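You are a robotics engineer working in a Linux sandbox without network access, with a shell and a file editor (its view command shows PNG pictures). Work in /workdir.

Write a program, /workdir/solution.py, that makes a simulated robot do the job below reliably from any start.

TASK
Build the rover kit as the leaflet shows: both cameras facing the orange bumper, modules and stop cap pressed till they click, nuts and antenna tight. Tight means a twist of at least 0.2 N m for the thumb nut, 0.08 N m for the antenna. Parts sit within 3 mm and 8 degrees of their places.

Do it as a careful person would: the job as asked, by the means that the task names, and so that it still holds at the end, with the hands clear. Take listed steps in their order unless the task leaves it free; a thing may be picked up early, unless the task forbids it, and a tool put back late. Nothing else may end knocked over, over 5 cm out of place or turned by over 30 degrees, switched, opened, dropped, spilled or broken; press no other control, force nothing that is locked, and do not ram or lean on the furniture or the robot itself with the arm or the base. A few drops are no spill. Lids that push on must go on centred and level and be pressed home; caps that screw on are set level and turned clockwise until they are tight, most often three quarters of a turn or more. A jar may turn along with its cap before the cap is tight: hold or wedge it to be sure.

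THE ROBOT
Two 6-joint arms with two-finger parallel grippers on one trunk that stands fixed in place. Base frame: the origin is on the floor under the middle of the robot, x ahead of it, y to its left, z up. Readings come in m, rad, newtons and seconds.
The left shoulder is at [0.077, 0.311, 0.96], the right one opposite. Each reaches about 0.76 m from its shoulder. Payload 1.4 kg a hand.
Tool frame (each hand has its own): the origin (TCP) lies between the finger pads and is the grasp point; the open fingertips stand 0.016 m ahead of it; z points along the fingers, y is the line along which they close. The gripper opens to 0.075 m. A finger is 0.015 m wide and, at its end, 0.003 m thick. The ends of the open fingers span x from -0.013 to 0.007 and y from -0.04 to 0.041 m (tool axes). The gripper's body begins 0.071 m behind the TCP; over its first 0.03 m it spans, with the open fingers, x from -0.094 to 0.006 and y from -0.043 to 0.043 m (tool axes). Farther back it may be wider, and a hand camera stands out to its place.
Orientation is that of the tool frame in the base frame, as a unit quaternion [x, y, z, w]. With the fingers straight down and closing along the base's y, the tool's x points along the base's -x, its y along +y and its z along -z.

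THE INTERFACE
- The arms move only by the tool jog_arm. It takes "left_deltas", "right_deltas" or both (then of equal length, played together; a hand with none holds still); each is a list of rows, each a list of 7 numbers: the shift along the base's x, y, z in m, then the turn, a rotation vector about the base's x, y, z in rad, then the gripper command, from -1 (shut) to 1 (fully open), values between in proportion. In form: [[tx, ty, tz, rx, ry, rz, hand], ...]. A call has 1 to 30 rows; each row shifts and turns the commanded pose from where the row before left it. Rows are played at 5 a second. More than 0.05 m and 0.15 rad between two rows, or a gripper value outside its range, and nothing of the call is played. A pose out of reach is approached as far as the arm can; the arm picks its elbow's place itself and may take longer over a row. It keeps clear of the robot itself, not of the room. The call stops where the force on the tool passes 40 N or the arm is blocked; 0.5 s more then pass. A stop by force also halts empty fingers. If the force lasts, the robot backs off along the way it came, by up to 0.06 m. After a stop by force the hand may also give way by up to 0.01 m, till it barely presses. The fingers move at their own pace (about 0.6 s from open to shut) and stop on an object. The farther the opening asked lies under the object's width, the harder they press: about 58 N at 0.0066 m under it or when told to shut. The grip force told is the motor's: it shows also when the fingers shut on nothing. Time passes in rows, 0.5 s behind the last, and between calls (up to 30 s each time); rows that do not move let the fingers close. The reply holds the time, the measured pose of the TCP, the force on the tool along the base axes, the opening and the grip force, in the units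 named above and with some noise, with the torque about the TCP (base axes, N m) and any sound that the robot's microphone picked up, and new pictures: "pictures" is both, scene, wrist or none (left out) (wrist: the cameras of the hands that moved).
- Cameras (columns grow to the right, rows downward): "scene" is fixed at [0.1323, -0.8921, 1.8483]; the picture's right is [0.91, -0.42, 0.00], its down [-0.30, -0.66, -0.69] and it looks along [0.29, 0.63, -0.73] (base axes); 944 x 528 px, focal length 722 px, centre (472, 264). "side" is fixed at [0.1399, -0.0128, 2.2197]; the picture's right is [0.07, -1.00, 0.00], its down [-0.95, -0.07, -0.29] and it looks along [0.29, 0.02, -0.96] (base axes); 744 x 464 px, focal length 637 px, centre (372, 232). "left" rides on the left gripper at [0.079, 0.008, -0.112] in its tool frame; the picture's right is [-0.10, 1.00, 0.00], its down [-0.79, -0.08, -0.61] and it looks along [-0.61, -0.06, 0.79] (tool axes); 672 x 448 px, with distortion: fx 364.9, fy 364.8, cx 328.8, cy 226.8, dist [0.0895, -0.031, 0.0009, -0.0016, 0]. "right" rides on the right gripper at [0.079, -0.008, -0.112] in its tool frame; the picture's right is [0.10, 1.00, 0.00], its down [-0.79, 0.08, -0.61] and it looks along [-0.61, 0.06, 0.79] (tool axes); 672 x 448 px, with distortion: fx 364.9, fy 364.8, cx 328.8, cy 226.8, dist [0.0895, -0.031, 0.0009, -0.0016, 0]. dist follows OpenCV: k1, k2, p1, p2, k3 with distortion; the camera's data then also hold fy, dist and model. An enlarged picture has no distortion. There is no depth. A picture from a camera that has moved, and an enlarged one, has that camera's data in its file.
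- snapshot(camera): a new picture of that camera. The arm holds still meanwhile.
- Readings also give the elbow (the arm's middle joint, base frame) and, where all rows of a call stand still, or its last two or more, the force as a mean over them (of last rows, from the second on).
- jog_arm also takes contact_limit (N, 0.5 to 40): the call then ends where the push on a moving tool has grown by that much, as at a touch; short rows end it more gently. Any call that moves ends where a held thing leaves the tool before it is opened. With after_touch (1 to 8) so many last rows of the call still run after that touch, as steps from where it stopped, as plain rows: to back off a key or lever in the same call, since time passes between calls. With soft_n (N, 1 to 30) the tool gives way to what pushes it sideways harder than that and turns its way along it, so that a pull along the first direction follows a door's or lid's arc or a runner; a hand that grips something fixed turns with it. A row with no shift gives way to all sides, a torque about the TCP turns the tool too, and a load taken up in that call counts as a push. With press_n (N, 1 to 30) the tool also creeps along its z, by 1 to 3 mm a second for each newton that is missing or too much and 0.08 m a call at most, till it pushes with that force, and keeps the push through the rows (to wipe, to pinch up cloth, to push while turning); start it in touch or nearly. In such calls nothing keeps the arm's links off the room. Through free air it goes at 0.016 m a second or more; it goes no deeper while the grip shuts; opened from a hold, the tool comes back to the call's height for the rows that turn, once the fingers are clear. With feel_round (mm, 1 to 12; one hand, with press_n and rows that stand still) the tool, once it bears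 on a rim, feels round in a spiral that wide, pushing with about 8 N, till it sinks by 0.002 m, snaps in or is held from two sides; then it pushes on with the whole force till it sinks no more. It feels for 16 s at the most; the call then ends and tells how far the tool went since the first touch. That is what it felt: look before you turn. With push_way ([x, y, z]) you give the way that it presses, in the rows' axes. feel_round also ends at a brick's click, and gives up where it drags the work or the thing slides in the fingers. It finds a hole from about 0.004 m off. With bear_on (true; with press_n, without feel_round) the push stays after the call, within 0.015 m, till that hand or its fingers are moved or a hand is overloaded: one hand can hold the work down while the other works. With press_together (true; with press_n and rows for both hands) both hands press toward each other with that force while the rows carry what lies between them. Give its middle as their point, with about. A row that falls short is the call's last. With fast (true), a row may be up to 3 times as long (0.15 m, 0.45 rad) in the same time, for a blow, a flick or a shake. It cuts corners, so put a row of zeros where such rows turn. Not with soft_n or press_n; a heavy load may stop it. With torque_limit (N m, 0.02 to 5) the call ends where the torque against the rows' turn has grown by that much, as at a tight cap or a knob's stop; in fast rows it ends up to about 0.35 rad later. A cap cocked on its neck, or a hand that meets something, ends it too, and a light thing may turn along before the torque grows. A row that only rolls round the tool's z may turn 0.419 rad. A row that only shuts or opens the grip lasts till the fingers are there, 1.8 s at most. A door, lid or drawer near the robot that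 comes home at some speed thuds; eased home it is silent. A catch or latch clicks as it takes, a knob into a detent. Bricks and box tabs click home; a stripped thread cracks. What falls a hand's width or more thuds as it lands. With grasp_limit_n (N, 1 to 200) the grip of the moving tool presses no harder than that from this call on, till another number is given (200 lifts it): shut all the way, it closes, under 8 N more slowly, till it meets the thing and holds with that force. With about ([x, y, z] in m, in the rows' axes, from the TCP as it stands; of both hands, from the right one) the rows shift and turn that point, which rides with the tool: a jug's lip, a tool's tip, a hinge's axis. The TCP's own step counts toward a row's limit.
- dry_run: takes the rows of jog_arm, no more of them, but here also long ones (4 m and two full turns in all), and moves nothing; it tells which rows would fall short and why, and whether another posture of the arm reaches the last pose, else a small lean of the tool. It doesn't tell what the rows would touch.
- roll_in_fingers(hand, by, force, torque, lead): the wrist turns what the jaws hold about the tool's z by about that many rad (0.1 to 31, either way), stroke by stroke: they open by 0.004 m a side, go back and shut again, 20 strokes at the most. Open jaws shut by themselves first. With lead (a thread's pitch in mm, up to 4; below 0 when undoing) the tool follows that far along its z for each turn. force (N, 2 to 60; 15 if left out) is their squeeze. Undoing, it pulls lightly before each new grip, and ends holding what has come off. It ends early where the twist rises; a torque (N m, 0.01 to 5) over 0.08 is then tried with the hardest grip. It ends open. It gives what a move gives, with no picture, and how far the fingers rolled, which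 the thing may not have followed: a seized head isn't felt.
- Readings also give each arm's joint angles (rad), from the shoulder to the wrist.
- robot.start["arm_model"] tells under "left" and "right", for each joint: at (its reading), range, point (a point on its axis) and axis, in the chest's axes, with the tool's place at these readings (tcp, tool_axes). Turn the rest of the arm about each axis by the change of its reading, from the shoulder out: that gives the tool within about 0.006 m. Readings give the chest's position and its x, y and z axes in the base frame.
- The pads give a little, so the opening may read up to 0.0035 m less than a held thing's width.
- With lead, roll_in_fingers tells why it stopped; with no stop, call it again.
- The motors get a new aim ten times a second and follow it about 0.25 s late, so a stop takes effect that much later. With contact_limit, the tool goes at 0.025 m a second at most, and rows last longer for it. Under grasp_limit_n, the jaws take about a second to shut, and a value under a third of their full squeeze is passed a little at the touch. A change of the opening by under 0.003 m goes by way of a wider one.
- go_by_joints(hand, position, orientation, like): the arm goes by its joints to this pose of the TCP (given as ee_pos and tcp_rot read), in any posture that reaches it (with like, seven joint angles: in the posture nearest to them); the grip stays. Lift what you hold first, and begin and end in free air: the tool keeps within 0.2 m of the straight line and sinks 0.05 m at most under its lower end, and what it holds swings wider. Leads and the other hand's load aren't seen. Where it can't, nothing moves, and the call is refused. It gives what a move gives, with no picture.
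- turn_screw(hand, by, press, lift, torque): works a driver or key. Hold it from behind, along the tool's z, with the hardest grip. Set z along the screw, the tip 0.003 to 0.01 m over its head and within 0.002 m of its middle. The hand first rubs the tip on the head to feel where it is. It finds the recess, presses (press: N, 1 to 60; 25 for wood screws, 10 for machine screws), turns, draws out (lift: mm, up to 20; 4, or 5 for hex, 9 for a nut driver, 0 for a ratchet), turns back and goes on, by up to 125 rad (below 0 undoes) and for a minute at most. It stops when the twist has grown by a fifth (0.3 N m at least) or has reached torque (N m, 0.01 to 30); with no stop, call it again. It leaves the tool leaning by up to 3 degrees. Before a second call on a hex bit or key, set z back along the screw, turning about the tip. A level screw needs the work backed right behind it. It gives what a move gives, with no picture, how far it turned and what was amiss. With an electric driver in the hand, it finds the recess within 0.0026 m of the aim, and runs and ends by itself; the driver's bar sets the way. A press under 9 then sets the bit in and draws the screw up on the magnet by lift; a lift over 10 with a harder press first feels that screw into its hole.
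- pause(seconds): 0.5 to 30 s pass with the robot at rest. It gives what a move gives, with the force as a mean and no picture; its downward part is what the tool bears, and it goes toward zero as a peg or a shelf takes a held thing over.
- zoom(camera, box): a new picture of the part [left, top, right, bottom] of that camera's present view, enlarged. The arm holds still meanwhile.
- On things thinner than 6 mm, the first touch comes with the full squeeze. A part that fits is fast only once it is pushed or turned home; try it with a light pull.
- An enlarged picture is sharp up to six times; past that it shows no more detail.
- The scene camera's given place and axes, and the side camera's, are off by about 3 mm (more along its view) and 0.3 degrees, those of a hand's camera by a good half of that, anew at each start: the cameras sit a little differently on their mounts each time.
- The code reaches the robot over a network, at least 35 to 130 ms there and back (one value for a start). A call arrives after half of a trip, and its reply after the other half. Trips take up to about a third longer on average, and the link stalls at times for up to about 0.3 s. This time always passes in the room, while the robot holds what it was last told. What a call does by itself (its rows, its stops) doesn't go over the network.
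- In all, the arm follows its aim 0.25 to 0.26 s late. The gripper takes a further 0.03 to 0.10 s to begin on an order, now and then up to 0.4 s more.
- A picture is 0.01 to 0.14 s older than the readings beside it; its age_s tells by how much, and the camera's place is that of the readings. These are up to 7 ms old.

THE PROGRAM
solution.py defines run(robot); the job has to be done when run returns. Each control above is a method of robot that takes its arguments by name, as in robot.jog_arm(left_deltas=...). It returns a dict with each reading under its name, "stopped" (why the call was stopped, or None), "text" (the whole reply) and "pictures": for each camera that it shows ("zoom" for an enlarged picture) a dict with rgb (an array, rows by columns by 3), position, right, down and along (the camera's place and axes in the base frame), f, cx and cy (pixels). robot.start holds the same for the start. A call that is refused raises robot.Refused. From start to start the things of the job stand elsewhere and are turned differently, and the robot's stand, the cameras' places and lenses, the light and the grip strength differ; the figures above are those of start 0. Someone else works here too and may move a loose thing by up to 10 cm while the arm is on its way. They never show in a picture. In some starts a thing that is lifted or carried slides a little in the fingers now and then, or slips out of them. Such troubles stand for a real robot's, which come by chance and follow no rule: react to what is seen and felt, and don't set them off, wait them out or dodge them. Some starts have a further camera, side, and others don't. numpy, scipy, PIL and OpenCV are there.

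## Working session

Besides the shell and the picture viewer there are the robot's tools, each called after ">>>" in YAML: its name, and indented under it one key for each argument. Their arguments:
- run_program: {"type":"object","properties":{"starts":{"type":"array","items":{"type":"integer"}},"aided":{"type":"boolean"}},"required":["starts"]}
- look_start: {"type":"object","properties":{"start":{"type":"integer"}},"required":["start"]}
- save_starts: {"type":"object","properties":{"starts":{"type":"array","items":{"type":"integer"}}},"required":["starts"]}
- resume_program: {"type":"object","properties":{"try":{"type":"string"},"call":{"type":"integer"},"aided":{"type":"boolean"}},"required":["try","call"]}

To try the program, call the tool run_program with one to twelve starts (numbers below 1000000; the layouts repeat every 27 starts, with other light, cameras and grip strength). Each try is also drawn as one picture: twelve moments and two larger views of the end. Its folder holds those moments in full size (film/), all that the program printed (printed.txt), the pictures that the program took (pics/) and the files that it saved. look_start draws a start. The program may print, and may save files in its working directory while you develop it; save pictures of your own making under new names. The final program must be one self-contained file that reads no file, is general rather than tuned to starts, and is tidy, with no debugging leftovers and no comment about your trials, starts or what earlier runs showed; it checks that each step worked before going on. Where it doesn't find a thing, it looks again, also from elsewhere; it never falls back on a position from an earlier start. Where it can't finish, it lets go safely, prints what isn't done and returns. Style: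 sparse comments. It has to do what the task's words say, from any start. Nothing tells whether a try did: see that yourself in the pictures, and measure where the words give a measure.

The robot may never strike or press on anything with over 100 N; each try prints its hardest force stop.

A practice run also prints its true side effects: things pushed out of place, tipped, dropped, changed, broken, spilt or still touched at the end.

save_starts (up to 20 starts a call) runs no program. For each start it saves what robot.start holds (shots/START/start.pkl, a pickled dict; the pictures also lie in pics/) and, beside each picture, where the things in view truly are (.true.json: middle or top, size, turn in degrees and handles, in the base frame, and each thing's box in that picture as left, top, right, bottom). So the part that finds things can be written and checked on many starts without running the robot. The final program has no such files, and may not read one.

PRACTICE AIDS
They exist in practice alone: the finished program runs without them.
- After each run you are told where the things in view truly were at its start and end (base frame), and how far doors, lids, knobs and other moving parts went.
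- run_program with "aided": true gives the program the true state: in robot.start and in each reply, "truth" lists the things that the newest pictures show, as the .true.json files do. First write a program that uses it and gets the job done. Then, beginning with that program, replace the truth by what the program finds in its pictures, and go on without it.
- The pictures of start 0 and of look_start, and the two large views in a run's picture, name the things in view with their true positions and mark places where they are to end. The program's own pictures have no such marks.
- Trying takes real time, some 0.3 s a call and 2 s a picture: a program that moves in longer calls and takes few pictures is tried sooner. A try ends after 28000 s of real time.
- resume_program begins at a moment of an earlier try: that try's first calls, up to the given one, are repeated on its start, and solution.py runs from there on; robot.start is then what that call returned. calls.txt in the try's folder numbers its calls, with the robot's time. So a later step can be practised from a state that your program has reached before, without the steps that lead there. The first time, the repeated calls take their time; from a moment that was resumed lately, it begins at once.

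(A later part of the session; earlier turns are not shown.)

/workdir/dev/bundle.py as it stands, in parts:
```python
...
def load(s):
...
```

>>> run_program:
  starts: [126,127,128,129,130,131,132,133,134,135,136,137]

```text
start 126: the program ran to its end; ended at 2235 s after 1087 calls; force stops 0; side effects: none; picture: runs/035_start126/film.png
truly, at the start (base frame, m): rover base middle [0.641, 0.06, 0.82], turned -90.0 degrees; short spacer middle [0.45, 0.22, 0.766], turned -87.0 degrees; long spacer middle [0.458, 0.085, 0.773], turned -87.0 degrees; short spacer middle [0.453, 0.175, 0.766], turned -87.0 degrees; long spacer middle [0.46, 0.04, 0.773], turned -87.0 degrees; short spacer middle [0.455, 0.13, 0.766], turned -87.0 degrees; long spacer middle [0.463, -0.005, 0.773], turned -87.0 degrees; plywood deck middle [0.668, 0.268, 0.764], turned -90.0 degrees; top deck middle [0.675, -0.18, 0.767], turned -85.0 degrees; rover battery middle [0.535, 0.247, 0.753], turned -96.0 degrees; rover computer middle [0.646, 0.421, 0.753], turned -72.0 degrees; camera mast middle [0.468, -0.103, 0.799], turned -87.0 degrees; motor driver middle [0.532, 0.337, 0.752], turned -111.0 degrees; stereo camera middle [0.447, -0.253, 0.753], turned -68.0 degrees; thumb nut middle [0.447, -0.374, 0.748], turned 155.0 degrees; thumb nut middle [0.502, -0.359, 0.748], turned -166.0 degrees
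truly, at the end (base frame, m): rover base middle [0.598, 0.044, 0.82], turned -33.0 degrees; short spacer middle [0.641, 0.11, 0.808], turned -20.0 degrees; long spacer middle [0.64, 0.11, 0.856], turned -64.0 degrees; short spacer middle [0.648, -0.014, 0.808], turned -21.0 degrees; long spacer middle [0.648, -0.014, 0.856], turned -70.0 degrees; short spacer middle [0.525, 0.066, 0.808], turned 2.0 degrees; long spacer middle [0.524, 0.067, 0.856], turned -141.0 degrees; plywood deck middle [0.598, 0.045, 0.834], turned -33.0 degrees; top deck middle [0.598, 0.044, 0.892], turned -33.0 degrees; rover battery middle [0.58, 0.015, 0.803], turned -33.0 degrees; rover computer middle [0.609, 0.061, 0.844], turned -33.0 degrees; camera mast middle [0.581, 0.103, 0.937], turned -33.0 degrees; motor driver middle [0.614, 0.07, 0.803], turned -33.0 degrees; stereo camera middle [0.564, -0.009, 0.844], turned -33.0 degrees; thumb nut middle [0.524, 0.066, 0.894], turned 173.0 degrees; thumb nut middle [0.648, -0.014, 0.894], turned -158.0 degrees
The rover is built.

start 127: the program ran to its end; ended at 2060 s after 1052 calls; force stops 0; side effects: none; picture: runs/035_start127/film.png
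truly, at the start (base frame, m): rover base middle [0.643, 0.038, 0.82], turned -99.0 degrees; short spacer middle [0.464, 0.213, 0.766], turned -89.0 degrees; long spacer middle [0.466, 0.078, 0.773], turned -89.0 degrees; short spacer middle [0.465, 0.168, 0.766], turned -89.0 degrees; long spacer middle [0.467, 0.033, 0.773], turned -89.0 degrees; short spacer middle [0.466, 0.123, 0.766], turned -89.0 degrees; long spacer middle [0.467, -0.012, 0.773], turned -89.0 degrees; plywood deck middle [0.682, 0.282, 0.764], turned -90.0 degrees; top deck middle [0.69, -0.197, 0.767], turned -98.0 degrees; rover battery middle [0.522, 0.318, 0.753], turned -111.0 degrees; rover computer middle [0.635, 0.438, 0.753], turned -91.0 degrees; camera mast middle [0.469, -0.11, 0.799], turned -89.0 degrees; motor driver middle [0.532, 0.401, 0.752], turned -89.0 degrees; stereo camera middle [0.458, -0.221, 0.753], turned -82.0 degrees; thumb nut middle [0.503, -0.403, 0.748], turned 145.0 degrees; thumb nut middle [0.467, -0.354, 0.748], turned -173.0 degrees
truly, at the end (base frame, m): rover base middle [0.6, 0.043, 0.82], turned -27.0 degrees; short spacer middle [0.637, 0.113, 0.808], turned -15.0 degrees; long spacer middle [0.636, 0.113, 0.856], turned -53.0 degrees; short spacer middle [0.656, -0.01, 0.808], turned -18.0 degrees; long spacer middle [0.656, -0.01, 0.856], turned -78.0 degrees; short spacer middle [0.525, 0.058, 0.808], turned 3.0 degrees; long spacer middle [0.524, 0.058, 0.856], turned -67.0 degrees; plywood deck middle [0.6, 0.044, 0.834], turned -28.0 degrees; top deck middle [0.6, 0.043, 0.892], turned -27.0 degrees; rover battery middle [0.584, 0.013, 0.803], turned -27.0 degrees; rover computer middle [0.61, 0.061, 0.844], turned -28.0 degrees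; camera mast middle [0.577, 0.101, 0.937], turned -27.0 degrees; motor driver middle [0.614, 0.07, 0.803], turned -27.0 degrees; stereo camera middle [0.571, -0.013, 0.844], turned -28.0 degrees; thumb nut middle [0.656, -0.01, 0.894], turned 154.0 degrees; thumb nut middle [0.525, 0.058, 0.894], turned -142.0 degrees
The rover is built.

start 128: the program ran to its end; ended at 2245 s after 1152 calls; force stops 0; side effects: none; picture: runs/035_start128/film.png
truly, at the start (base frame, m): rover base middle [0.676, 0.053, 0.82], turned -89.0 degrees; short spacer middle [0.445, 0.181, 0.766], turned -86.0 degrees; long spacer middle [0.455, 0.047, 0.773], turned -86.0 degrees; short spacer middle [0.449, 0.136, 0.766], turned -86.0 degrees; long spacer middle [0.458, 0.002, 0.773], turned -86.0 degrees; short spacer middle [0.452, 0.092, 0.766], turned -86.0 degrees; long spacer middle [0.462, -0.043, 0.773], turned -86.0 degrees; plywood deck middle [0.678, 0.265, 0.764], turned -90.0 degrees; top deck middle [0.686, -0.196, 0.767], turned -83.0 degrees; rover battery middle [0.514, 0.332, 0.753], turned -84.0 degrees; rover computer middle [0.734, 0.417, 0.753], turned -88.0 degrees; camera mast middle [0.469, -0.141, 0.799], turned -86.0 degrees; motor driver middle [0.455, 0.4, 0.752], turned -80.0 degrees; stereo camera middle [0.463, -0.243, 0.753], turned -98.0 degrees; thumb nut middle [0.438, -0.33, 0.748], turned 175.0 degrees; thumb nut middle [0.518, -0.295, 0.748], turned -162.0 degrees
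truly, at the end (base frame, m): rover base middle [0.592, 0.045, 0.82], turned -32.0 degrees; short spacer middle [0.634, 0.111, 0.808], turned -14.0 degrees; long spacer middle [0.634, 0.112, 0.856], turned -77.0 degrees; short spacer middle [0.642, -0.013, 0.808], turned 20.0 degrees; long spacer middle [0.642, -0.013, 0.856], turned -70.0 degrees; short spacer middle [0.518, 0.066, 0.808], turned 5.0 degrees; long spacer middle [0.518, 0.067, 0.856], turned -84.0 degrees; plywood deck middle [0.592, 0.046, 0.834], turned -32.0 degrees; top deck middle [0.592, 0.045, 0.892], turned -32.0 degrees; rover battery middle [0.574, 0.016, 0.803], turned -32.0 degrees; rover computer middle [0.604, 0.063, 0.844], turned -32.0 degrees; camera mast middle [0.574, 0.104, 0.937], turned -32.0 degrees; motor driver middle [0.608, 0.071, 0.803], turned -33.0 degrees; stereo camera middle [0.558, -0.008, 0.844], turned -32.0 degrees; thumb nut middle [0.518, 0.066, 0.894], turned -165.0 degrees; thumb nut middle [0.643, -0.013, 0.894], turned -157.0 degrees
the nut slipped out
The rover is built.

start 129: the program ran to its end; ended at 689 s after 608 calls; force stops 0; side effects: none; picture: runs/035_start129/film.png
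truly, at the start (base frame, m): rover base middle [0.655, 0.05, 0.82], turned -92.0 degrees; short spacer middle [0.51, 0.225, 0.766], turned -95.0 degrees; long spacer middle [0.499, 0.091, 0.773], turned -95.0 degrees; short spacer middle [0.506, 0.18, 0.766], turned -95.0 degrees; long spacer middle [0.495, 0.046, 0.773], turned -95.0 degrees; short spacer middle [0.503, 0.135, 0.766], turned -95.0 degrees; long spacer middle [0.492, 0.001, 0.773], turned -95.0 degrees; plywood deck middle [0.707, 0.281, 0.764], turned -92.0 degrees; top deck middle [0.686, -0.207, 0.767], turned -89.0 degrees; rover battery middle [0.517, 0.317, 0.753], turned -83.0 degrees; rover computer middle [0.631, 0.435, 0.753], turned -91.0 degrees; camera mast middle [0.484, -0.097, 0.799], turned -95.0 degrees; motor driver middle [0.444, 0.434, 0.752], turned -65.0 degrees; stereo camera middle [0.455, -0.19, 0.753], turned -92.0 degrees; thumb nut middle [0.503, -0.394, 0.748], turned -163.0 degrees; thumb nut middle [0.541, -0.299, 0.748], turned 169.0 degrees
truly, at the end (base frame, m): rover base middle [0.628, 0.04, 0.82], turned -142.0 degrees; short spacer middle [0.796, 0.074, 0.749], turned -148.0 degrees; long spacer middle [0.498, 0.089, 0.773], turned -94.0 degrees; short spacer middle [0.505, 0.179, 0.766], turned -94.0 degrees; long spacer middle [0.495, 0.044, 0.773], turned -94.0 degrees; short spacer middle [0.502, 0.134, 0.766], turned -94.0 degrees; long spacer middle [0.492, 0.0, 0.773], turned -94.0 degrees; plywood deck middle [0.707, 0.281, 0.764], turned -92.0 degrees; top deck middle [0.686, -0.207, 0.767], turned -89.0 degrees; rover battery middle [0.607, 0.068, 0.803], turned -142.0 degrees; rover computer middle [0.631, 0.435, 0.753], turned -91.0 degrees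; camera mast middle [0.484, -0.098, 0.799], turned -94.0 degrees; motor driver middle [0.647, 0.017, 0.803], turned -142.0 degrees; stereo camera middle [0.455, -0.19, 0.753], turned -92.0 degrees; thumb nut middle [0.503, -0.394, 0.748], turned -163.0 degrees; thumb nut middle [0.541, -0.299, 0.748], turned 169.0 degrees
the short spacer is not where it was
the short spacer is not to be seen
the short spacer is not to be seen
the short spacer is not to be seen
Stopped: the short spacer could not be fitted. Not done: short spacer, short spacer, short spacer, plywood deck, stereo camera, turn of the base, computer, long spacer, long spacer, long spacer, top deck, nut, nut, nut, stop cap, lidar, antenna, mast.

start 130: the program ran to its end; ended at 2187 s after 1097 calls; force stops 0; side effects: none; picture: runs/035_start130/film.png
truly, at the start (base frame, m): rover base middle [0.65, 0.044, 0.82], turned -95.0 degrees; short spacer middle [0.481, 0.236, 0.766], turned -94.0 degrees; long spacer middle [0.471, 0.102, 0.773], turned -94.0 degrees; short spacer middle [0.478, 0.191, 0.766], turned -94.0 degrees; long spacer middle [0.468, 0.057, 0.773], turned -94.0 degrees; short spacer middle [0.475, 0.147, 0.766], turned -94.0 degrees; long spacer middle [0.465, 0.012, 0.773], turned -94.0 degrees; plywood deck middle [0.651, 0.267, 0.764], turned -87.0 degrees; top deck middle [0.678, -0.206, 0.767], turned -93.0 degrees; rover battery middle [0.47, 0.346, 0.753], turned -102.0 degrees; rover computer middle [0.682, 0.43, 0.753], turned -75.0 degrees; camera mast middle [0.458, -0.086, 0.799], turned -94.0 degrees; motor driver middle [0.593, 0.418, 0.752], turned -59.0 degrees; stereo camera middle [0.457, -0.212, 0.753], turned -72.0 degrees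; thumb nut middle [0.434, -0.325, 0.748], turned 179.0 degrees; thumb nut middle [0.567, -0.389, 0.748], turned 177.0 degrees
truly, at the end (base frame, m): rover base middle [0.604, 0.03, 0.82], turned -31.0 degrees; short spacer middle [0.644, 0.097, 0.808], turned -29.0 degrees; long spacer middle [0.643, 0.097, 0.856], turned -76.0 degrees; short spacer middle [0.655, -0.027, 0.808], turned -17.0 degrees; long spacer middle [0.655, -0.027, 0.856], turned -75.0 degrees; short spacer middle [0.529, 0.049, 0.808], turned -6.0 degrees; long spacer middle [0.528, 0.049, 0.856], turned -87.0 degrees; plywood deck middle [0.603, 0.03, 0.834], turned -31.0 degrees; top deck middle [0.603, 0.03, 0.892], turned -31.0 degrees; rover battery middle [0.586, 0.0, 0.803], turned -30.0 degrees; rover computer middle [0.614, 0.047, 0.844], turned -31.0 degrees; camera mast middle [0.584, 0.087, 0.937], turned -31.0 degrees; motor driver middle [0.619, 0.055, 0.803], turned -31.0 degrees; stereo camera middle [0.571, -0.025, 0.844], turned -30.0 degrees; thumb nut middle [0.656, -0.027, 0.894], turned 178.0 degrees; thumb nut middle [0.644, 0.097, 0.894], turned -155.0 degrees
the stereo camera slipped out
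The rover is built.

start 131: the program ran to its end; ended at 2147 s after 1107 calls; force stops 0; side effects: none; picture: runs/035_start131/film.png
truly, at the start (base frame, m): rover base middle [0.666, 0.032, 0.82], turned -83.0 degrees; short spacer middle [0.473, 0.236, 0.766], turned -87.0 degrees; long spacer middle [0.479, 0.101, 0.773], turned -87.0 degrees; short spacer middle [0.475, 0.191, 0.766], turned -87.0 degrees; long spacer middle [0.481, 0.056, 0.773], turned -87.0 degrees; short spacer middle [0.477, 0.146, 0.766], turned -87.0 degrees; long spacer middle [0.483, 0.011, 0.773], turned -87.0 degrees; plywood deck middle [0.705, 0.26, 0.764], turned -90.0 degrees; top deck middle [0.672, -0.196, 0.767], turned -89.0 degrees; rover battery middle [0.464, 0.338, 0.753], turned -87.0 degrees; rover computer middle [0.743, 0.415, 0.753], turned -88.0 degrees; camera mast middle [0.488, -0.086, 0.799], turned -87.0 degrees; motor driver middle [0.53, 0.406, 0.752], turned -120.0 degrees; stereo camera middle [0.468, -0.248, 0.753], turned -101.0 degrees; thumb nut middle [0.457, -0.373, 0.748], turned 151.0 degrees; thumb nut middle [0.52, -0.314, 0.748], turned 174.0 degrees
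truly, at the end (base frame, m): rover base middle [0.618, 0.031, 0.82], turned -32.0 degrees; short spacer middle [0.661, 0.097, 0.808], turned -24.0 degrees; long spacer middle [0.66, 0.097, 0.856], turned -67.0 degrees; short spacer middle [0.669, -0.027, 0.808], turned -25.0 degrees; long spacer middle [0.669, -0.027, 0.856], turned -80.0 degrees; short spacer middle [0.544, 0.052, 0.808], turned -5.0 degrees; long spacer middle [0.544, 0.052, 0.856], turned -80.0 degrees; plywood deck middle [0.619, 0.031, 0.834], turned -32.0 degrees; top deck middle [0.618, 0.032, 0.892], turned -32.0 degrees; rover battery middle [0.599, 0.002, 0.803], turned -32.0 degrees; rover computer middle [0.63, 0.048, 0.844], turned -32.0 degrees; camera mast middle [0.6, 0.09, 0.937], turned -32.0 degrees; motor driver middle [0.634, 0.057, 0.803], turned -32.0 degrees; stereo camera middle [0.585, -0.023, 0.844], turned -32.0 degrees; thumb nut middle [0.544, 0.052, 0.894], turned 170.0 degrees; thumb nut middle [0.669, -0.027, 0.894], turned 175.0 degrees
The rover is built.

start 132: the program ran to its end; ended at 2263 s after 1127 calls; force stops 0; side effects: none; picture: runs/035_start132/film.png
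truly, at the start (base frame, m): rover base middle [0.643, 0.044, 0.82], turned -97.0 degrees; short spacer middle [0.475, 0.189, 0.766], turned -92.0 degrees; long spacer middle [0.47, 0.054, 0.773], turned -92.0 degrees; short spacer middle [0.473, 0.144, 0.766], turned -92.0 degrees; long spacer middle [0.468, 0.009, 0.773], turned -92.0 degrees; short spacer middle [0.471, 0.099, 0.766], turned -92.0 degrees; long spacer middle [0.466, -0.035, 0.773], turned -92.0 degrees; plywood deck middle [0.693, 0.269, 0.764], turned -92.0 degrees; top deck middle [0.669, -0.184, 0.767], turned -89.0 degrees; rover battery middle [0.483, 0.271, 0.753], turned -93.0 degrees; rover computer middle [0.643, 0.427, 0.753], turned -92.0 degrees; camera mast middle [0.463, -0.133, 0.799], turned -92.0 degrees; motor driver middle [0.477, 0.388, 0.752], turned -92.0 degrees; stereo camera middle [0.456, -0.244, 0.753], turned -80.0 degrees; thumb nut middle [0.484, -0.342, 0.748], turned -171.0 degrees; thumb nut middle [0.541, -0.351, 0.748], turned 179.0 degrees
truly, at the end (base frame, m): rover base middle [0.61, 0.042, 0.82], turned -29.0 degrees; short spacer middle [0.648, 0.111, 0.808], turned 8.0 degrees; long spacer middle [0.647, 0.11, 0.856], turned -64.0 degrees; short spacer middle [0.665, -0.013, 0.808], turned -3.0 degrees; long spacer middle [0.664, -0.013, 0.856], turned -80.0 degrees; short spacer middle [0.534, 0.058, 0.808], turned 3.0 degrees; long spacer middle [0.534, 0.058, 0.856], turned -80.0 degrees; plywood deck middle [0.61, 0.041, 0.834], turned -29.0 degrees; top deck middle [0.61, 0.042, 0.892], turned -28.0 degrees; rover battery middle [0.594, 0.011, 0.803], turned -28.0 degrees; rover computer middle [0.62, 0.059, 0.844], turned -29.0 degrees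; camera mast middle [0.589, 0.099, 0.937], turned -28.0 degrees; motor driver middle [0.624, 0.068, 0.803], turned -29.0 degrees; stereo camera middle [0.579, -0.015, 0.844], turned -29.0 degrees; thumb nut middle [0.647, 0.11, 0.894], turned -152.0 degrees; thumb nut middle [0.535, 0.058, 0.894], turned -165.0 degrees
The rover is built.

start 133: the program ran to its end; ended at 2278 s after 1126 calls; force stops 0; side effects: none; picture: runs/035_start133/film.png
truly, at the start (base frame, m): rover base middle [0.621, 0.044, 0.82], turned -87.0 degrees; short spacer middle [0.473, 0.193, 0.766], turned -92.0 degrees; long spacer middle [0.469, 0.058, 0.773], turned -92.0 degrees; short spacer middle [0.471, 0.148, 0.766], turned -92.0 degrees; long spacer middle [0.467, 0.013, 0.773], turned -92.0 degrees; short spacer middle [0.47, 0.103, 0.766], turned -92.0 degrees; long spacer middle [0.466, -0.032, 0.773], turned -92.0 degrees; plywood deck middle [0.641, 0.261, 0.764], turned -87.0 degrees; top deck middle [0.659, -0.191, 0.767], turned -88.0 degrees; rover battery middle [0.488, 0.34, 0.753], turned -73.0 degrees; rover computer middle [0.72, 0.43, 0.753], turned -93.0 degrees; camera mast middle [0.463, -0.13, 0.799], turned -92.0 degrees; motor driver middle [0.543, 0.432, 0.752], turned -111.0 degrees; stereo camera middle [0.45, -0.234, 0.753], turned -79.0 degrees; thumb nut middle [0.459, -0.371, 0.748], turned 180.0 degrees; thumb nut middle [0.453, -0.318, 0.748], turned -146.0 degrees
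truly, at the end (base frame, m): rover base middle [0.607, 0.036, 0.82], turned -28.0 degrees; short spacer middle [0.645, 0.105, 0.808], turned 14.0 degrees; long spacer middle [0.644, 0.105, 0.856], turned -68.0 degrees; short spacer middle [0.662, -0.018, 0.808], turned -22.0 degrees; long spacer middle [0.662, -0.018, 0.856], turned -80.0 degrees; short spacer middle [0.532, 0.052, 0.808], turned 0.0 degrees; long spacer middle [0.532, 0.053, 0.856], turned -81.0 degrees; plywood deck middle [0.608, 0.036, 0.834], turned -29.0 degrees; top deck middle [0.607, 0.036, 0.892], turned -29.0 degrees; rover battery middle [0.591, 0.006, 0.803], turned -28.0 degrees; rover computer middle [0.618, 0.054, 0.844], turned -28.0 degrees; camera mast middle [0.586, 0.093, 0.937], turned -28.0 degrees; motor driver middle [0.622, 0.063, 0.803], turned -28.0 degrees; stereo camera middle [0.578, -0.02, 0.844], turned -29.0 degrees; thumb nut middle [0.662, -0.018, 0.894], turned -171.0 degrees; thumb nut middle [0.532, 0.052, 0.894], turned -130.0 degrees
The rover is built.

start 134: the program ran to its end; ended at 2089 s after 1031 calls; force stops 0; side effects: none; picture: runs/035_start134/film.png
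truly, at the start (base frame, m): rover base middle [0.644, -0.048, 0.82], turned -91.0 degrees; short spacer middle [0.457, 0.075, 0.766], turned -91.0 degrees; long spacer middle [0.455, -0.06, 0.773], turned -91.0 degrees; short spacer middle [0.456, 0.03, 0.766], turned -91.0 degrees; long spacer middle [0.455, -0.105, 0.773], turned -91.0 degrees; short spacer middle [0.456, -0.015, 0.766], turned -91.0 degrees; long spacer middle [0.454, -0.15, 0.773], turned -91.0 degrees; plywood deck middle [0.664, 0.17, 0.764], turned -94.0 degrees; top deck middle [0.662, -0.261, 0.767], turned -91.0 degrees; rover battery middle [0.464, 0.208, 0.753], turned -119.0 degrees; rover computer middle [0.614, 0.327, 0.753], turned -103.0 degrees; camera mast middle [0.453, -0.248, 0.799], turned -91.0 degrees; motor driver middle [0.481, 0.298, 0.752], turned -83.0 degrees; stereo camera middle [0.514, -0.199, 0.753], turned -88.0 degrees; thumb nut middle [0.44, -0.435, 0.748], turned 146.0 degrees; thumb nut middle [0.446, -0.357, 0.748], turned -176.0 degrees
truly, at the end (base frame, m): rover base middle [0.592, 0.008, 0.82], turned -31.0 degrees; short spacer middle [0.633, 0.075, 0.808], turned -44.0 degrees; long spacer middle [0.632, 0.075, 0.856], turned -58.0 degrees; short spacer middle [0.644, -0.049, 0.808], turned -14.0 degrees; long spacer middle [0.644, -0.048, 0.856], turned -82.0 degrees; short spacer middle [0.518, 0.028, 0.808], turned 3.0 degrees; long spacer middle [0.518, 0.027, 0.856], turned -72.0 degrees; plywood deck middle [0.592, 0.009, 0.834], turned -31.0 degrees; top deck middle [0.592, 0.008, 0.892], turned -31.0 degrees; rover battery middle [0.574, -0.021, 0.803], turned -31.0 degrees; rover computer middle [0.602, 0.026, 0.844], turned -31.0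 degrees; camera mast middle [0.573, 0.066, 0.937], turned -31.0 degrees; motor driver middle [0.608, 0.034, 0.803], turned -31.0 degrees; stereo camera middle [0.559, -0.046, 0.844], turned -31.0 degrees; thumb nut middle [0.633, 0.075, 0.894], turned 153.0 degrees; thumb nut middle [0.645, -0.049, 0.894], turned -168.0 degrees
The rover is built.

start 135: the program ran to its end; ended at 2148 s after 1049 calls; force stops 0; side effects: none; picture: runs/035_start135/film.png
truly, at the start (base frame, m): rover base middle [0.635, 0.035, 0.82], turned -88.0 degrees; short spacer middle [0.468, 0.217, 0.766], turned -91.0 degrees; long spacer middle [0.466, 0.082, 0.773], turned -91.0 degrees; short spacer middle [0.467, 0.172, 0.766], turned -91.0 degrees; long spacer middle [0.465, 0.037, 0.773], turned -91.0 degrees; short spacer middle [0.467, 0.127, 0.766], turned -91.0 degrees; long spacer middle [0.464, -0.008, 0.773], turned -91.0 degrees; plywood deck middle [0.694, 0.267, 0.764], turned -87.0 degrees; top deck middle [0.677, -0.205, 0.767], turned -89.0 degrees; rover battery middle [0.482, 0.304, 0.753], turned -94.0 degrees; rover computer middle [0.611, 0.434, 0.753], turned -78.0 degrees; camera mast middle [0.462, -0.106, 0.799], turned -91.0 degrees; motor driver middle [0.517, 0.421, 0.752], turned -72.0 degrees; stereo camera middle [0.451, -0.23, 0.753], turned -113.0 degrees; thumb nut middle [0.466, -0.329, 0.748], turned 163.0 degrees; thumb nut middle [0.514, -0.376, 0.748], turned -170.0 degrees
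truly, at the end (base frame, m): rover base middle [0.602, 0.043, 0.82], turned -30.0 degrees; short spacer middle [0.641, 0.111, 0.808], turned -21.0 degrees; long spacer middle [0.64, 0.111, 0.856], turned -78.0 degrees; short spacer middle [0.656, -0.013, 0.808], turned -23.0 degrees; long spacer middle [0.655, -0.013, 0.856], turned -92.0 degrees; short spacer middle [0.527, 0.06, 0.808], turned -1.0 degrees; long spacer middle [0.527, 0.061, 0.856], turned -81.0 degrees; plywood deck middle [0.603, 0.043, 0.834], turned -30.0 degrees; top deck middle [0.602, 0.043, 0.892], turned -29.0 degrees; rover battery middle [0.586, 0.013, 0.803], turned -30.0 degrees; rover computer middle [0.613, 0.059, 0.844], turned -30.0 degrees; camera mast middle [0.581, 0.1, 0.937], turned -29.0 degrees; motor driver middle [0.617, 0.069, 0.803], turned -29.0 degrees; stereo camera middle [0.571, -0.013, 0.844], turned -30.0 degrees; thumb nut middle [0.656, -0.013, 0.894], turned 165.0 degrees; thumb nut middle [0.641, 0.111, 0.894], turned -128.0 degrees
The rover is built.

start 136: the program ran to its end; ended at 2178 s after 1095 calls; force stops 0; side effects: none; picture: runs/035_start136/film.png
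truly, at the start (base frame, m): rover base middle [0.623, 0.044, 0.82], turned -94.0 degrees; short spacer middle [0.473, 0.202, 0.766], turned -92.0 degrees; long spacer middle [0.469, 0.067, 0.773], turned -92.0 degrees; short spacer middle [0.472, 0.157, 0.766], turned -92.0 degrees; long spacer middle [0.467, 0.022, 0.773], turned -92.0 degrees; short spacer middle [0.47, 0.112, 0.766], turned -92.0 degrees; long spacer middle [0.466, -0.023, 0.773], turned -92.0 degrees; plywood deck middle [0.668, 0.268, 0.764], turned -90.0 degrees; top deck middle [0.665, -0.2, 0.767], turned -87.0 degrees; rover battery middle [0.5, 0.32, 0.753], turned -89.0 degrees; rover computer middle [0.654, 0.417, 0.753], turned -97.0 degrees; camera mast middle [0.463, -0.121, 0.799], turned -92.0 degrees; motor driver middle [0.559, 0.427, 0.752], turned -57.0 degrees; stereo camera middle [0.442, -0.217, 0.753], turned -96.0 degrees; thumb nut middle [0.48, -0.311, 0.748], turned -157.0 degrees; thumb nut middle [0.512, -0.365, 0.748], turned 166.0 degrees
truly, at the end (base frame, m): rover base middle [0.604, 0.038, 0.82], turned -30.0 degrees; short spacer middle [0.643, 0.106, 0.808], turned 3.0 degrees; long spacer middle [0.643, 0.106, 0.856], turned -78.0 degrees; short spacer middle [0.656, -0.018, 0.808], turned -23.0 degrees; long spacer middle [0.656, -0.018, 0.856], turned -80.0 degrees; short spacer middle [0.529, 0.057, 0.808], turned -1.0 degrees; long spacer middle [0.528, 0.057, 0.856], turned -80.0 degrees; plywood deck middle [0.604, 0.039, 0.834], turned -30.0 degrees; top deck middle [0.603, 0.038, 0.892], turned -30.0 degrees; rover battery middle [0.587, 0.009, 0.803], turned -30.0 degrees; rover computer middle [0.614, 0.056, 0.844], turned -30.0 degrees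; camera mast middle [0.583, 0.096, 0.937], turned -30.0 degrees; motor driver middle [0.619, 0.064, 0.803], turned -30.0 degrees; stereo camera middle [0.571, -0.016, 0.844], turned -31.0 degrees; thumb nut middle [0.529, 0.057, 0.894], turned -144.0 degrees; thumb nut middle [0.657, -0.018, 0.894], turned 175.0 degrees
The rover is built.

start 137: the program ran to its end; ended at 2208 s after 1059 calls; force stops 0; side effects: none; picture: runs/035_start137/film.png
truly, at the start (base frame, m): rover base middle [0.663, 0.039, 0.82], turned -79.0 degrees; short spacer middle [0.452, 0.189, 0.766], turned -83.0 degrees; long spacer middle [0.468, 0.055, 0.773], turned -83.0 degrees; short spacer middle [0.458, 0.144, 0.766], turned -83.0 degrees; long spacer middle [0.473, 0.01, 0.773], turned -83.0 degrees; short spacer middle [0.463, 0.099, 0.766], turned -83.0 degrees; long spacer middle [0.478, -0.035, 0.773], turned -83.0 degrees; plywood deck middle [0.69, 0.27, 0.764], turned -89.0 degrees; top deck middle [0.668, -0.188, 0.767], turned -90.0 degrees; rover battery middle [0.529, 0.343, 0.753], turned -96.0 degrees; rover computer middle [0.677, 0.437, 0.753], turned -85.0 degrees; camera mast middle [0.489, -0.132, 0.799], turned -83.0 degrees; motor driver middle [0.45, 0.29, 0.752], turned -52.0 degrees; stereo camera middle [0.47, -0.253, 0.753], turned -85.0 degrees; thumb nut middle [0.494, -0.381, 0.748], turned -162.0 degrees; thumb nut middle [0.443, -0.328, 0.748], turned -175.0 degrees
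truly, at the end (base frame, m): rover base middle [0.606, 0.049, 0.82], turned -30.0 degrees; short spacer middle [0.645, 0.117, 0.808], turned -11.0 degrees; long spacer middle [0.644, 0.117, 0.856], turned -48.0 degrees; short spacer middle [0.659, -0.007, 0.808], turned -14.0 degrees; long spacer middle [0.659, -0.007, 0.856], turned -81.0 degrees; short spacer middle [0.531, 0.066, 0.808], turned 7.0 degrees; long spacer middle [0.53, 0.067, 0.856], turned -20.0 degrees; plywood deck middle [0.606, 0.049, 0.834], turned -30.0 degrees; top deck middle [0.606, 0.049, 0.892], turned -30.0 degrees; rover battery middle [0.589, 0.018, 0.803], turned -29.0 degrees; rover computer middle [0.616, 0.066, 0.844], turned -30.0 degrees; camera mast middle [0.585, 0.106, 0.937], turned -30.0 degrees; motor driver middle [0.621, 0.075, 0.803], turned -30.0 degrees; stereo camera middle [0.574, -0.007, 0.844], turned -30.0 degrees; thumb nut middle [0.66, -0.007, 0.894], turned -154.0 degrees; thumb nut middle [0.531, 0.066, 0.894], turned -165.0 degrees
The rover is built.
```

```bash
cd /workdir && cp solution.py dev/solution_035.py && ls runs/035_start129/film && ls runs/035_start129/pics | wc -l && ls runs/035_start129/pics | head -5 && cut -c1-170 runs/035_start129/calls.txt | sed -n 1,5p; cat dev/mont.py
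```

```text
00_0s.png
01_22s.png
02_69s.png
03_93s.png
04_123s.png
05_158s.png
06_225s.png
07_279s.png
08_357s.png
09_445s.png
10_618s.png
11_689s.png
624
000_left.json
000_left.png
000_right.json
000_right.png
000_scene.json
1 3.1 s jog_arm
2 6.3 s jog_arm
3 7.3 s pause
4 7.4 s zoom
5 7.5 s zoom
import sys,cv2,numpy as np
out,cols,w=sys.argv[1],int(sys.argv[2]),int(sys.argv[3])
ims=[cv2.imread(f) for f in sys.argv[4:]]
ims=[cv2.resize(i,(w,int(i.shape[0]*w/i.shape[1])),interpolation=cv2.INTER_AREA) for i in ims]
h=max(i.shape[0] for i in ims)
ims=[np.pad(i,((0,h-i.shape[0]),(0,0),(0,0))) for i in ims]
while len(ims)%cols: ims.append(ims[0]*0)
cv2.imwrite(out,np.vstack([np.hstack(ims[i:i+cols]) for i in range(0,len(ims),cols)]))
```

View /workdir/runs/035_start129/film.png

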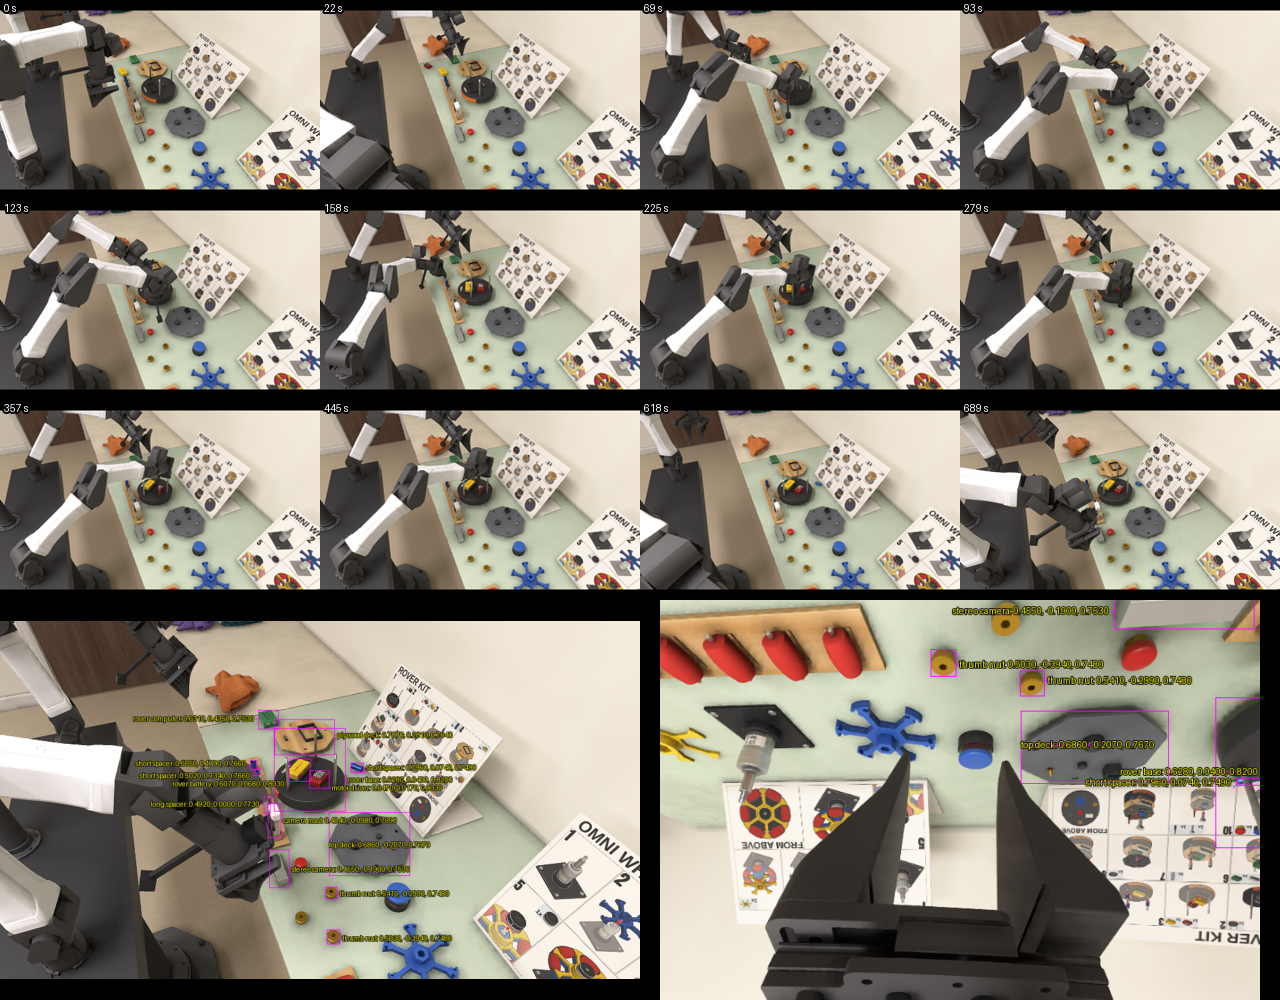

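```bash
cd /workdir && awk '{printf "%s:%d%s ", $1, $2, substr($4,1,1)}' runs/035_start129/calls.txt | cut -c1-3000; echo; ls runs/035_start129/pics | grep png | tr '\n' ' ' | cut -c1-600; echo; python3 - <<'E'
import json,glob
fs=sorted(glob.glob('/workdir/runs/035_start129/pics/*zoom*.json'))
print(len(fs)); print(json.load(open(fs[60])))
E
```

```text
1:3j 2:6j 3:7p 4:7z 5:7z 6:7z 7:7z 8:8z 9:8z 10:9z 11:9z 12:10z 13:10z 14:10z 15:11z 16:11z 17:11z 18:12z 19:12z 20:15j 21:16p 22:16z 23:17z 24:21j 25:22p 26:22z 27:27j 28:28p 29:28z 30:28z 31:31j 32:32p 33:33z 34:42j 35:43p 36:43z 37:45j 38:48j 39:49p 40:49z 41:50j 42:52j 43:54j 44:55j 45:56j 46:57j 47:58j 48:60j 49:61j 50:62j 51:63p 52:63z 53:63z 54:68j 55:69p 56:69z 57:71j 58:72j 59:73j 60:75j 61:76j 62:81j 63:82p 64:82z 65:82z 66:84j 67:85p 68:85z 69:85z 70:86j 71:87j 72:91j 73:92j 74:93j 75:94j 76:96j 77:97p 78:97z 79:97z 80:103j 81:104p 82:104z 83:105j 84:106j 85:107j 86:109j 87:110j 88:112j 89:116j 90:117j 91:118p 92:118z 93:118z 94:119j 95:120p 96:121z 97:121z 98:122j 99:123p 100:123z 101:123z 102:127j 103:128j 104:129j 105:130j 106:131j 107:132p 108:132z 109:133z 110:138j 111:144j 112:145p 113:145z 114:146j 115:147j 116:149j 117:150j 118:151j 119:158j 120:166j 121:167j 122:168j 123:169p 124:169z 125:169z 126:171j 127:172p 128:172z 129:172z 130:175j 131:177j 132:178j 133:179p 134:179z 135:179z 136:183j 137:184j 138:185j 139:186p 140:186z 141:187z 142:191j 143:192j 144:193j 145:194p 146:194z 147:194z 148:202j 149:203j 150:204j 151:205p 152:205z 153:206z 154:213j 155:215j 156:216j 157:217p 158:217z 159:217z 160:224j 161:225j 162:226j 163:227p 164:227z 165:227z 166:234j 167:235j 168:236j 169:237j 170:239j 171:240p 172:240z 173:240z 174:241z 175:241z 176:241z 177:244j 178:245p 179:245z 180:247j 181:247j 182:248j 183:249j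 184:251j 185:254j 186:255j 187:256j 188:257j 189:258p 190:258z 191:258z 192:260z 193:260z 194:260z 195:260z 196:262z 197:263z 198:263z 199:264z 200:265z 201:266z 202:271j 203:272p 204:272z 205:275j 206:276j 207:277j 208:277j 209:279j 210:282j 211:283p 212:283z 213:283z 214:284j 215:285p 216:286z 217:286z 218:288j 219:289p 220:289z 221:289z 222:290j 223:291p 224:292z 225:292z 226:293j 227:293j 228:297j 229:299j 230:300j 231:301j 232:303j 233:304j 234:305j 235:306j 236:307p 237:307z 238:307z 239:309z 240:310z 241:310z 242:312j 243:313p 244:313z 245:315j 246:316j 247:317j 248:318j 249:319j 250:320j 251:323j 252:324p 253:324z 254:324z 255:326j 256:327p 257:327z 258:327z 259:332j 260:334j 261:335j 262:336j 263:337p 264:337z 265:338z 266:345j 267:347j 268:348j 269:349p 270:349z 271:349z 272:356j 273:357j 274:358j 275:359p 276:360z 277:360z 278:367j 279:369j 280:369j 281:371p 282:371z 283:371z 284:378j 285:379j 286:380j 287:381p 288:381z 289:381z 290:389j 291:390j 292:391j 293:392p 294:392z 295:392z 296:400j 297:401j 298:402j 299:403p 300:403z 301:403z 302:410j 303:411j 304:412j 305:413p 306:414z 307:414z 308:420j 309:422j 310:423j 311:424p 312:424z 313:424z 314:431j 315:432j 316:433j 317:434p 318:434z 319:435z 320:441j 321:443j 322:444j 323:445p 324:445z 325:445z 326:452j 327:454j 328:456j 329:457j 330:458j 331:459p 332:459z 333:459z 334:462j 335:467j 336:473j 337:474p 338:474z 339:474z 340:474z 341:474z 342:475z 343:476z 344:476z 345:477z 346:477z 347:480z 348:481z 349:482z 350:483z 351:488j 352:489p 353:489z 354:492j 355:494p 356

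000_left.png 000_right.png 000_scene.png 000_side.png 005_zoom.png 006_zoom.png 007_zoom.png 008_zoom.png 009_zoom.png 010_zoom.png 011_zoom.png 012_zoom.png 013_zoom.png 014_zoom.png 015_zoom.png 016_zoom.png 017_zoom.png 019_zoom.png 020_zoom.png 021_zoom.png 025_zoom.png 026_zoom.png 030_zoom.png 034_zoom.png 035_zoom.png 038_zoom.png 042_zoom.png 047_zoom.png 061_zoom.png 062_zoom.png 066_zoom.png 076_zoom.png 077_zoom.png 080_zoom.png 081_zoom.png 092_zoom.png 093_zoom.png 097_zoom.png 109_zoom.png 110_zoom.png 113_zoom.png 114_zoom.png 118_zoom.png 119_zoom.png 127_zoom.png 128_zoom.png 

308
{'position': [0.5928, -0.0756, 0.8539], 'right': [-0.6117, 0.7853, -0.096], 'down': [-0.2707, -0.0936, 0.9581], 'along': [0.7434, 0.612, 0.2699], 'f': 692.5, 'cx': 306.9, 'cy': 420.1, 'age_s': 0.04}
```

```bash
cd /workdir && cat > dev/zp.py <<'E'
# zp.py rundir out cols width calls... : montage of the zoom pictures of these calls
import sys,glob,json,cv2,numpy as np
d,out,cols,w=sys.argv[1],sys.argv[2],int(sys.argv[3]),int(sys.argv[4])
Z=[int(l.split()[0]) for l in open(d+'/calls.txt') if l.split()[3:4]==['zoom']]
F=sorted(glob.glob(d+'/pics/*zoom*.png'),key=lambda f:int(f.split('/')[-1].split('_')[0]))
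print(len(Z),len(F)); ims=[]
for c in map(int,sys.argv[5:]):
    f=F[Z.index(c)]; j=json.load(open(f[:-3]+'json')); im=cv2.imread(f)
    if j['position'][2]<1.5: im=im[::-1,::-1]
    im=cv2.resize((255*(im/255.)**0.7).astype(np.uint8),(w,int(w*448/672)),interpolation=cv2.INTER_AREA)
    cv2.putText(im,'%d %s'%(c,np.round(j['position'],2)),(4,14),0,0.45,(0,255,255),1); ims.append(im)
while len(ims)%cols: ims.append(ims[0]*0)
cv2.imwrite(out,np.vstack([np.hstack(ims[i:i+cols]) for i in range(0,len(ims),cols)]))
E
python3 dev/zp.py runs/035_start129 /tmp/m1.jpg 4 400 108 109 113 124 125 128 129 134 135 140 141 146 147 152 153 158
```

```text
308 308
```

View /tmp/m1.jpg

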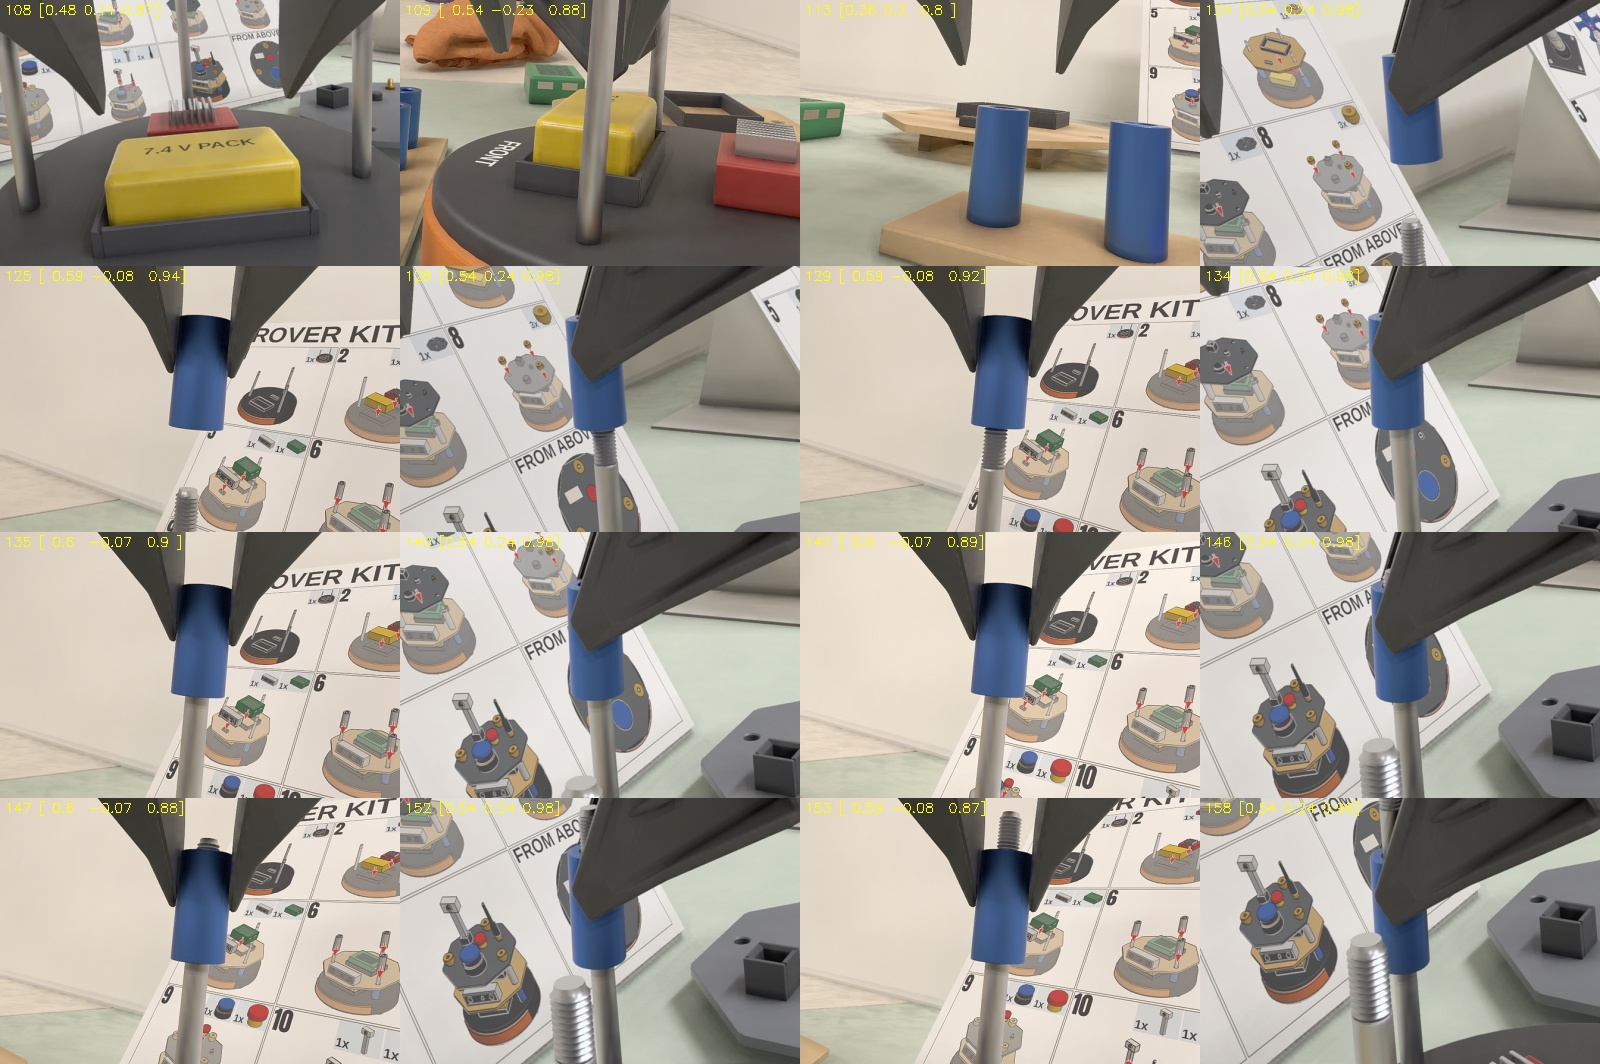

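```bash
cd /workdir && python3 dev/zp.py runs/035_start129 /tmp/m1.jpg 4 400 159 164 165 172 173 174 179 190 191 192 195 204 212 213 216 217; python3 dev/zp.py runs/035_start129 /tmp/m2.jpg 4 400 224 225 237 238 244 253 254 257 258 264 265 282 283 325 332 333
```

```text
308 308
308 308
```

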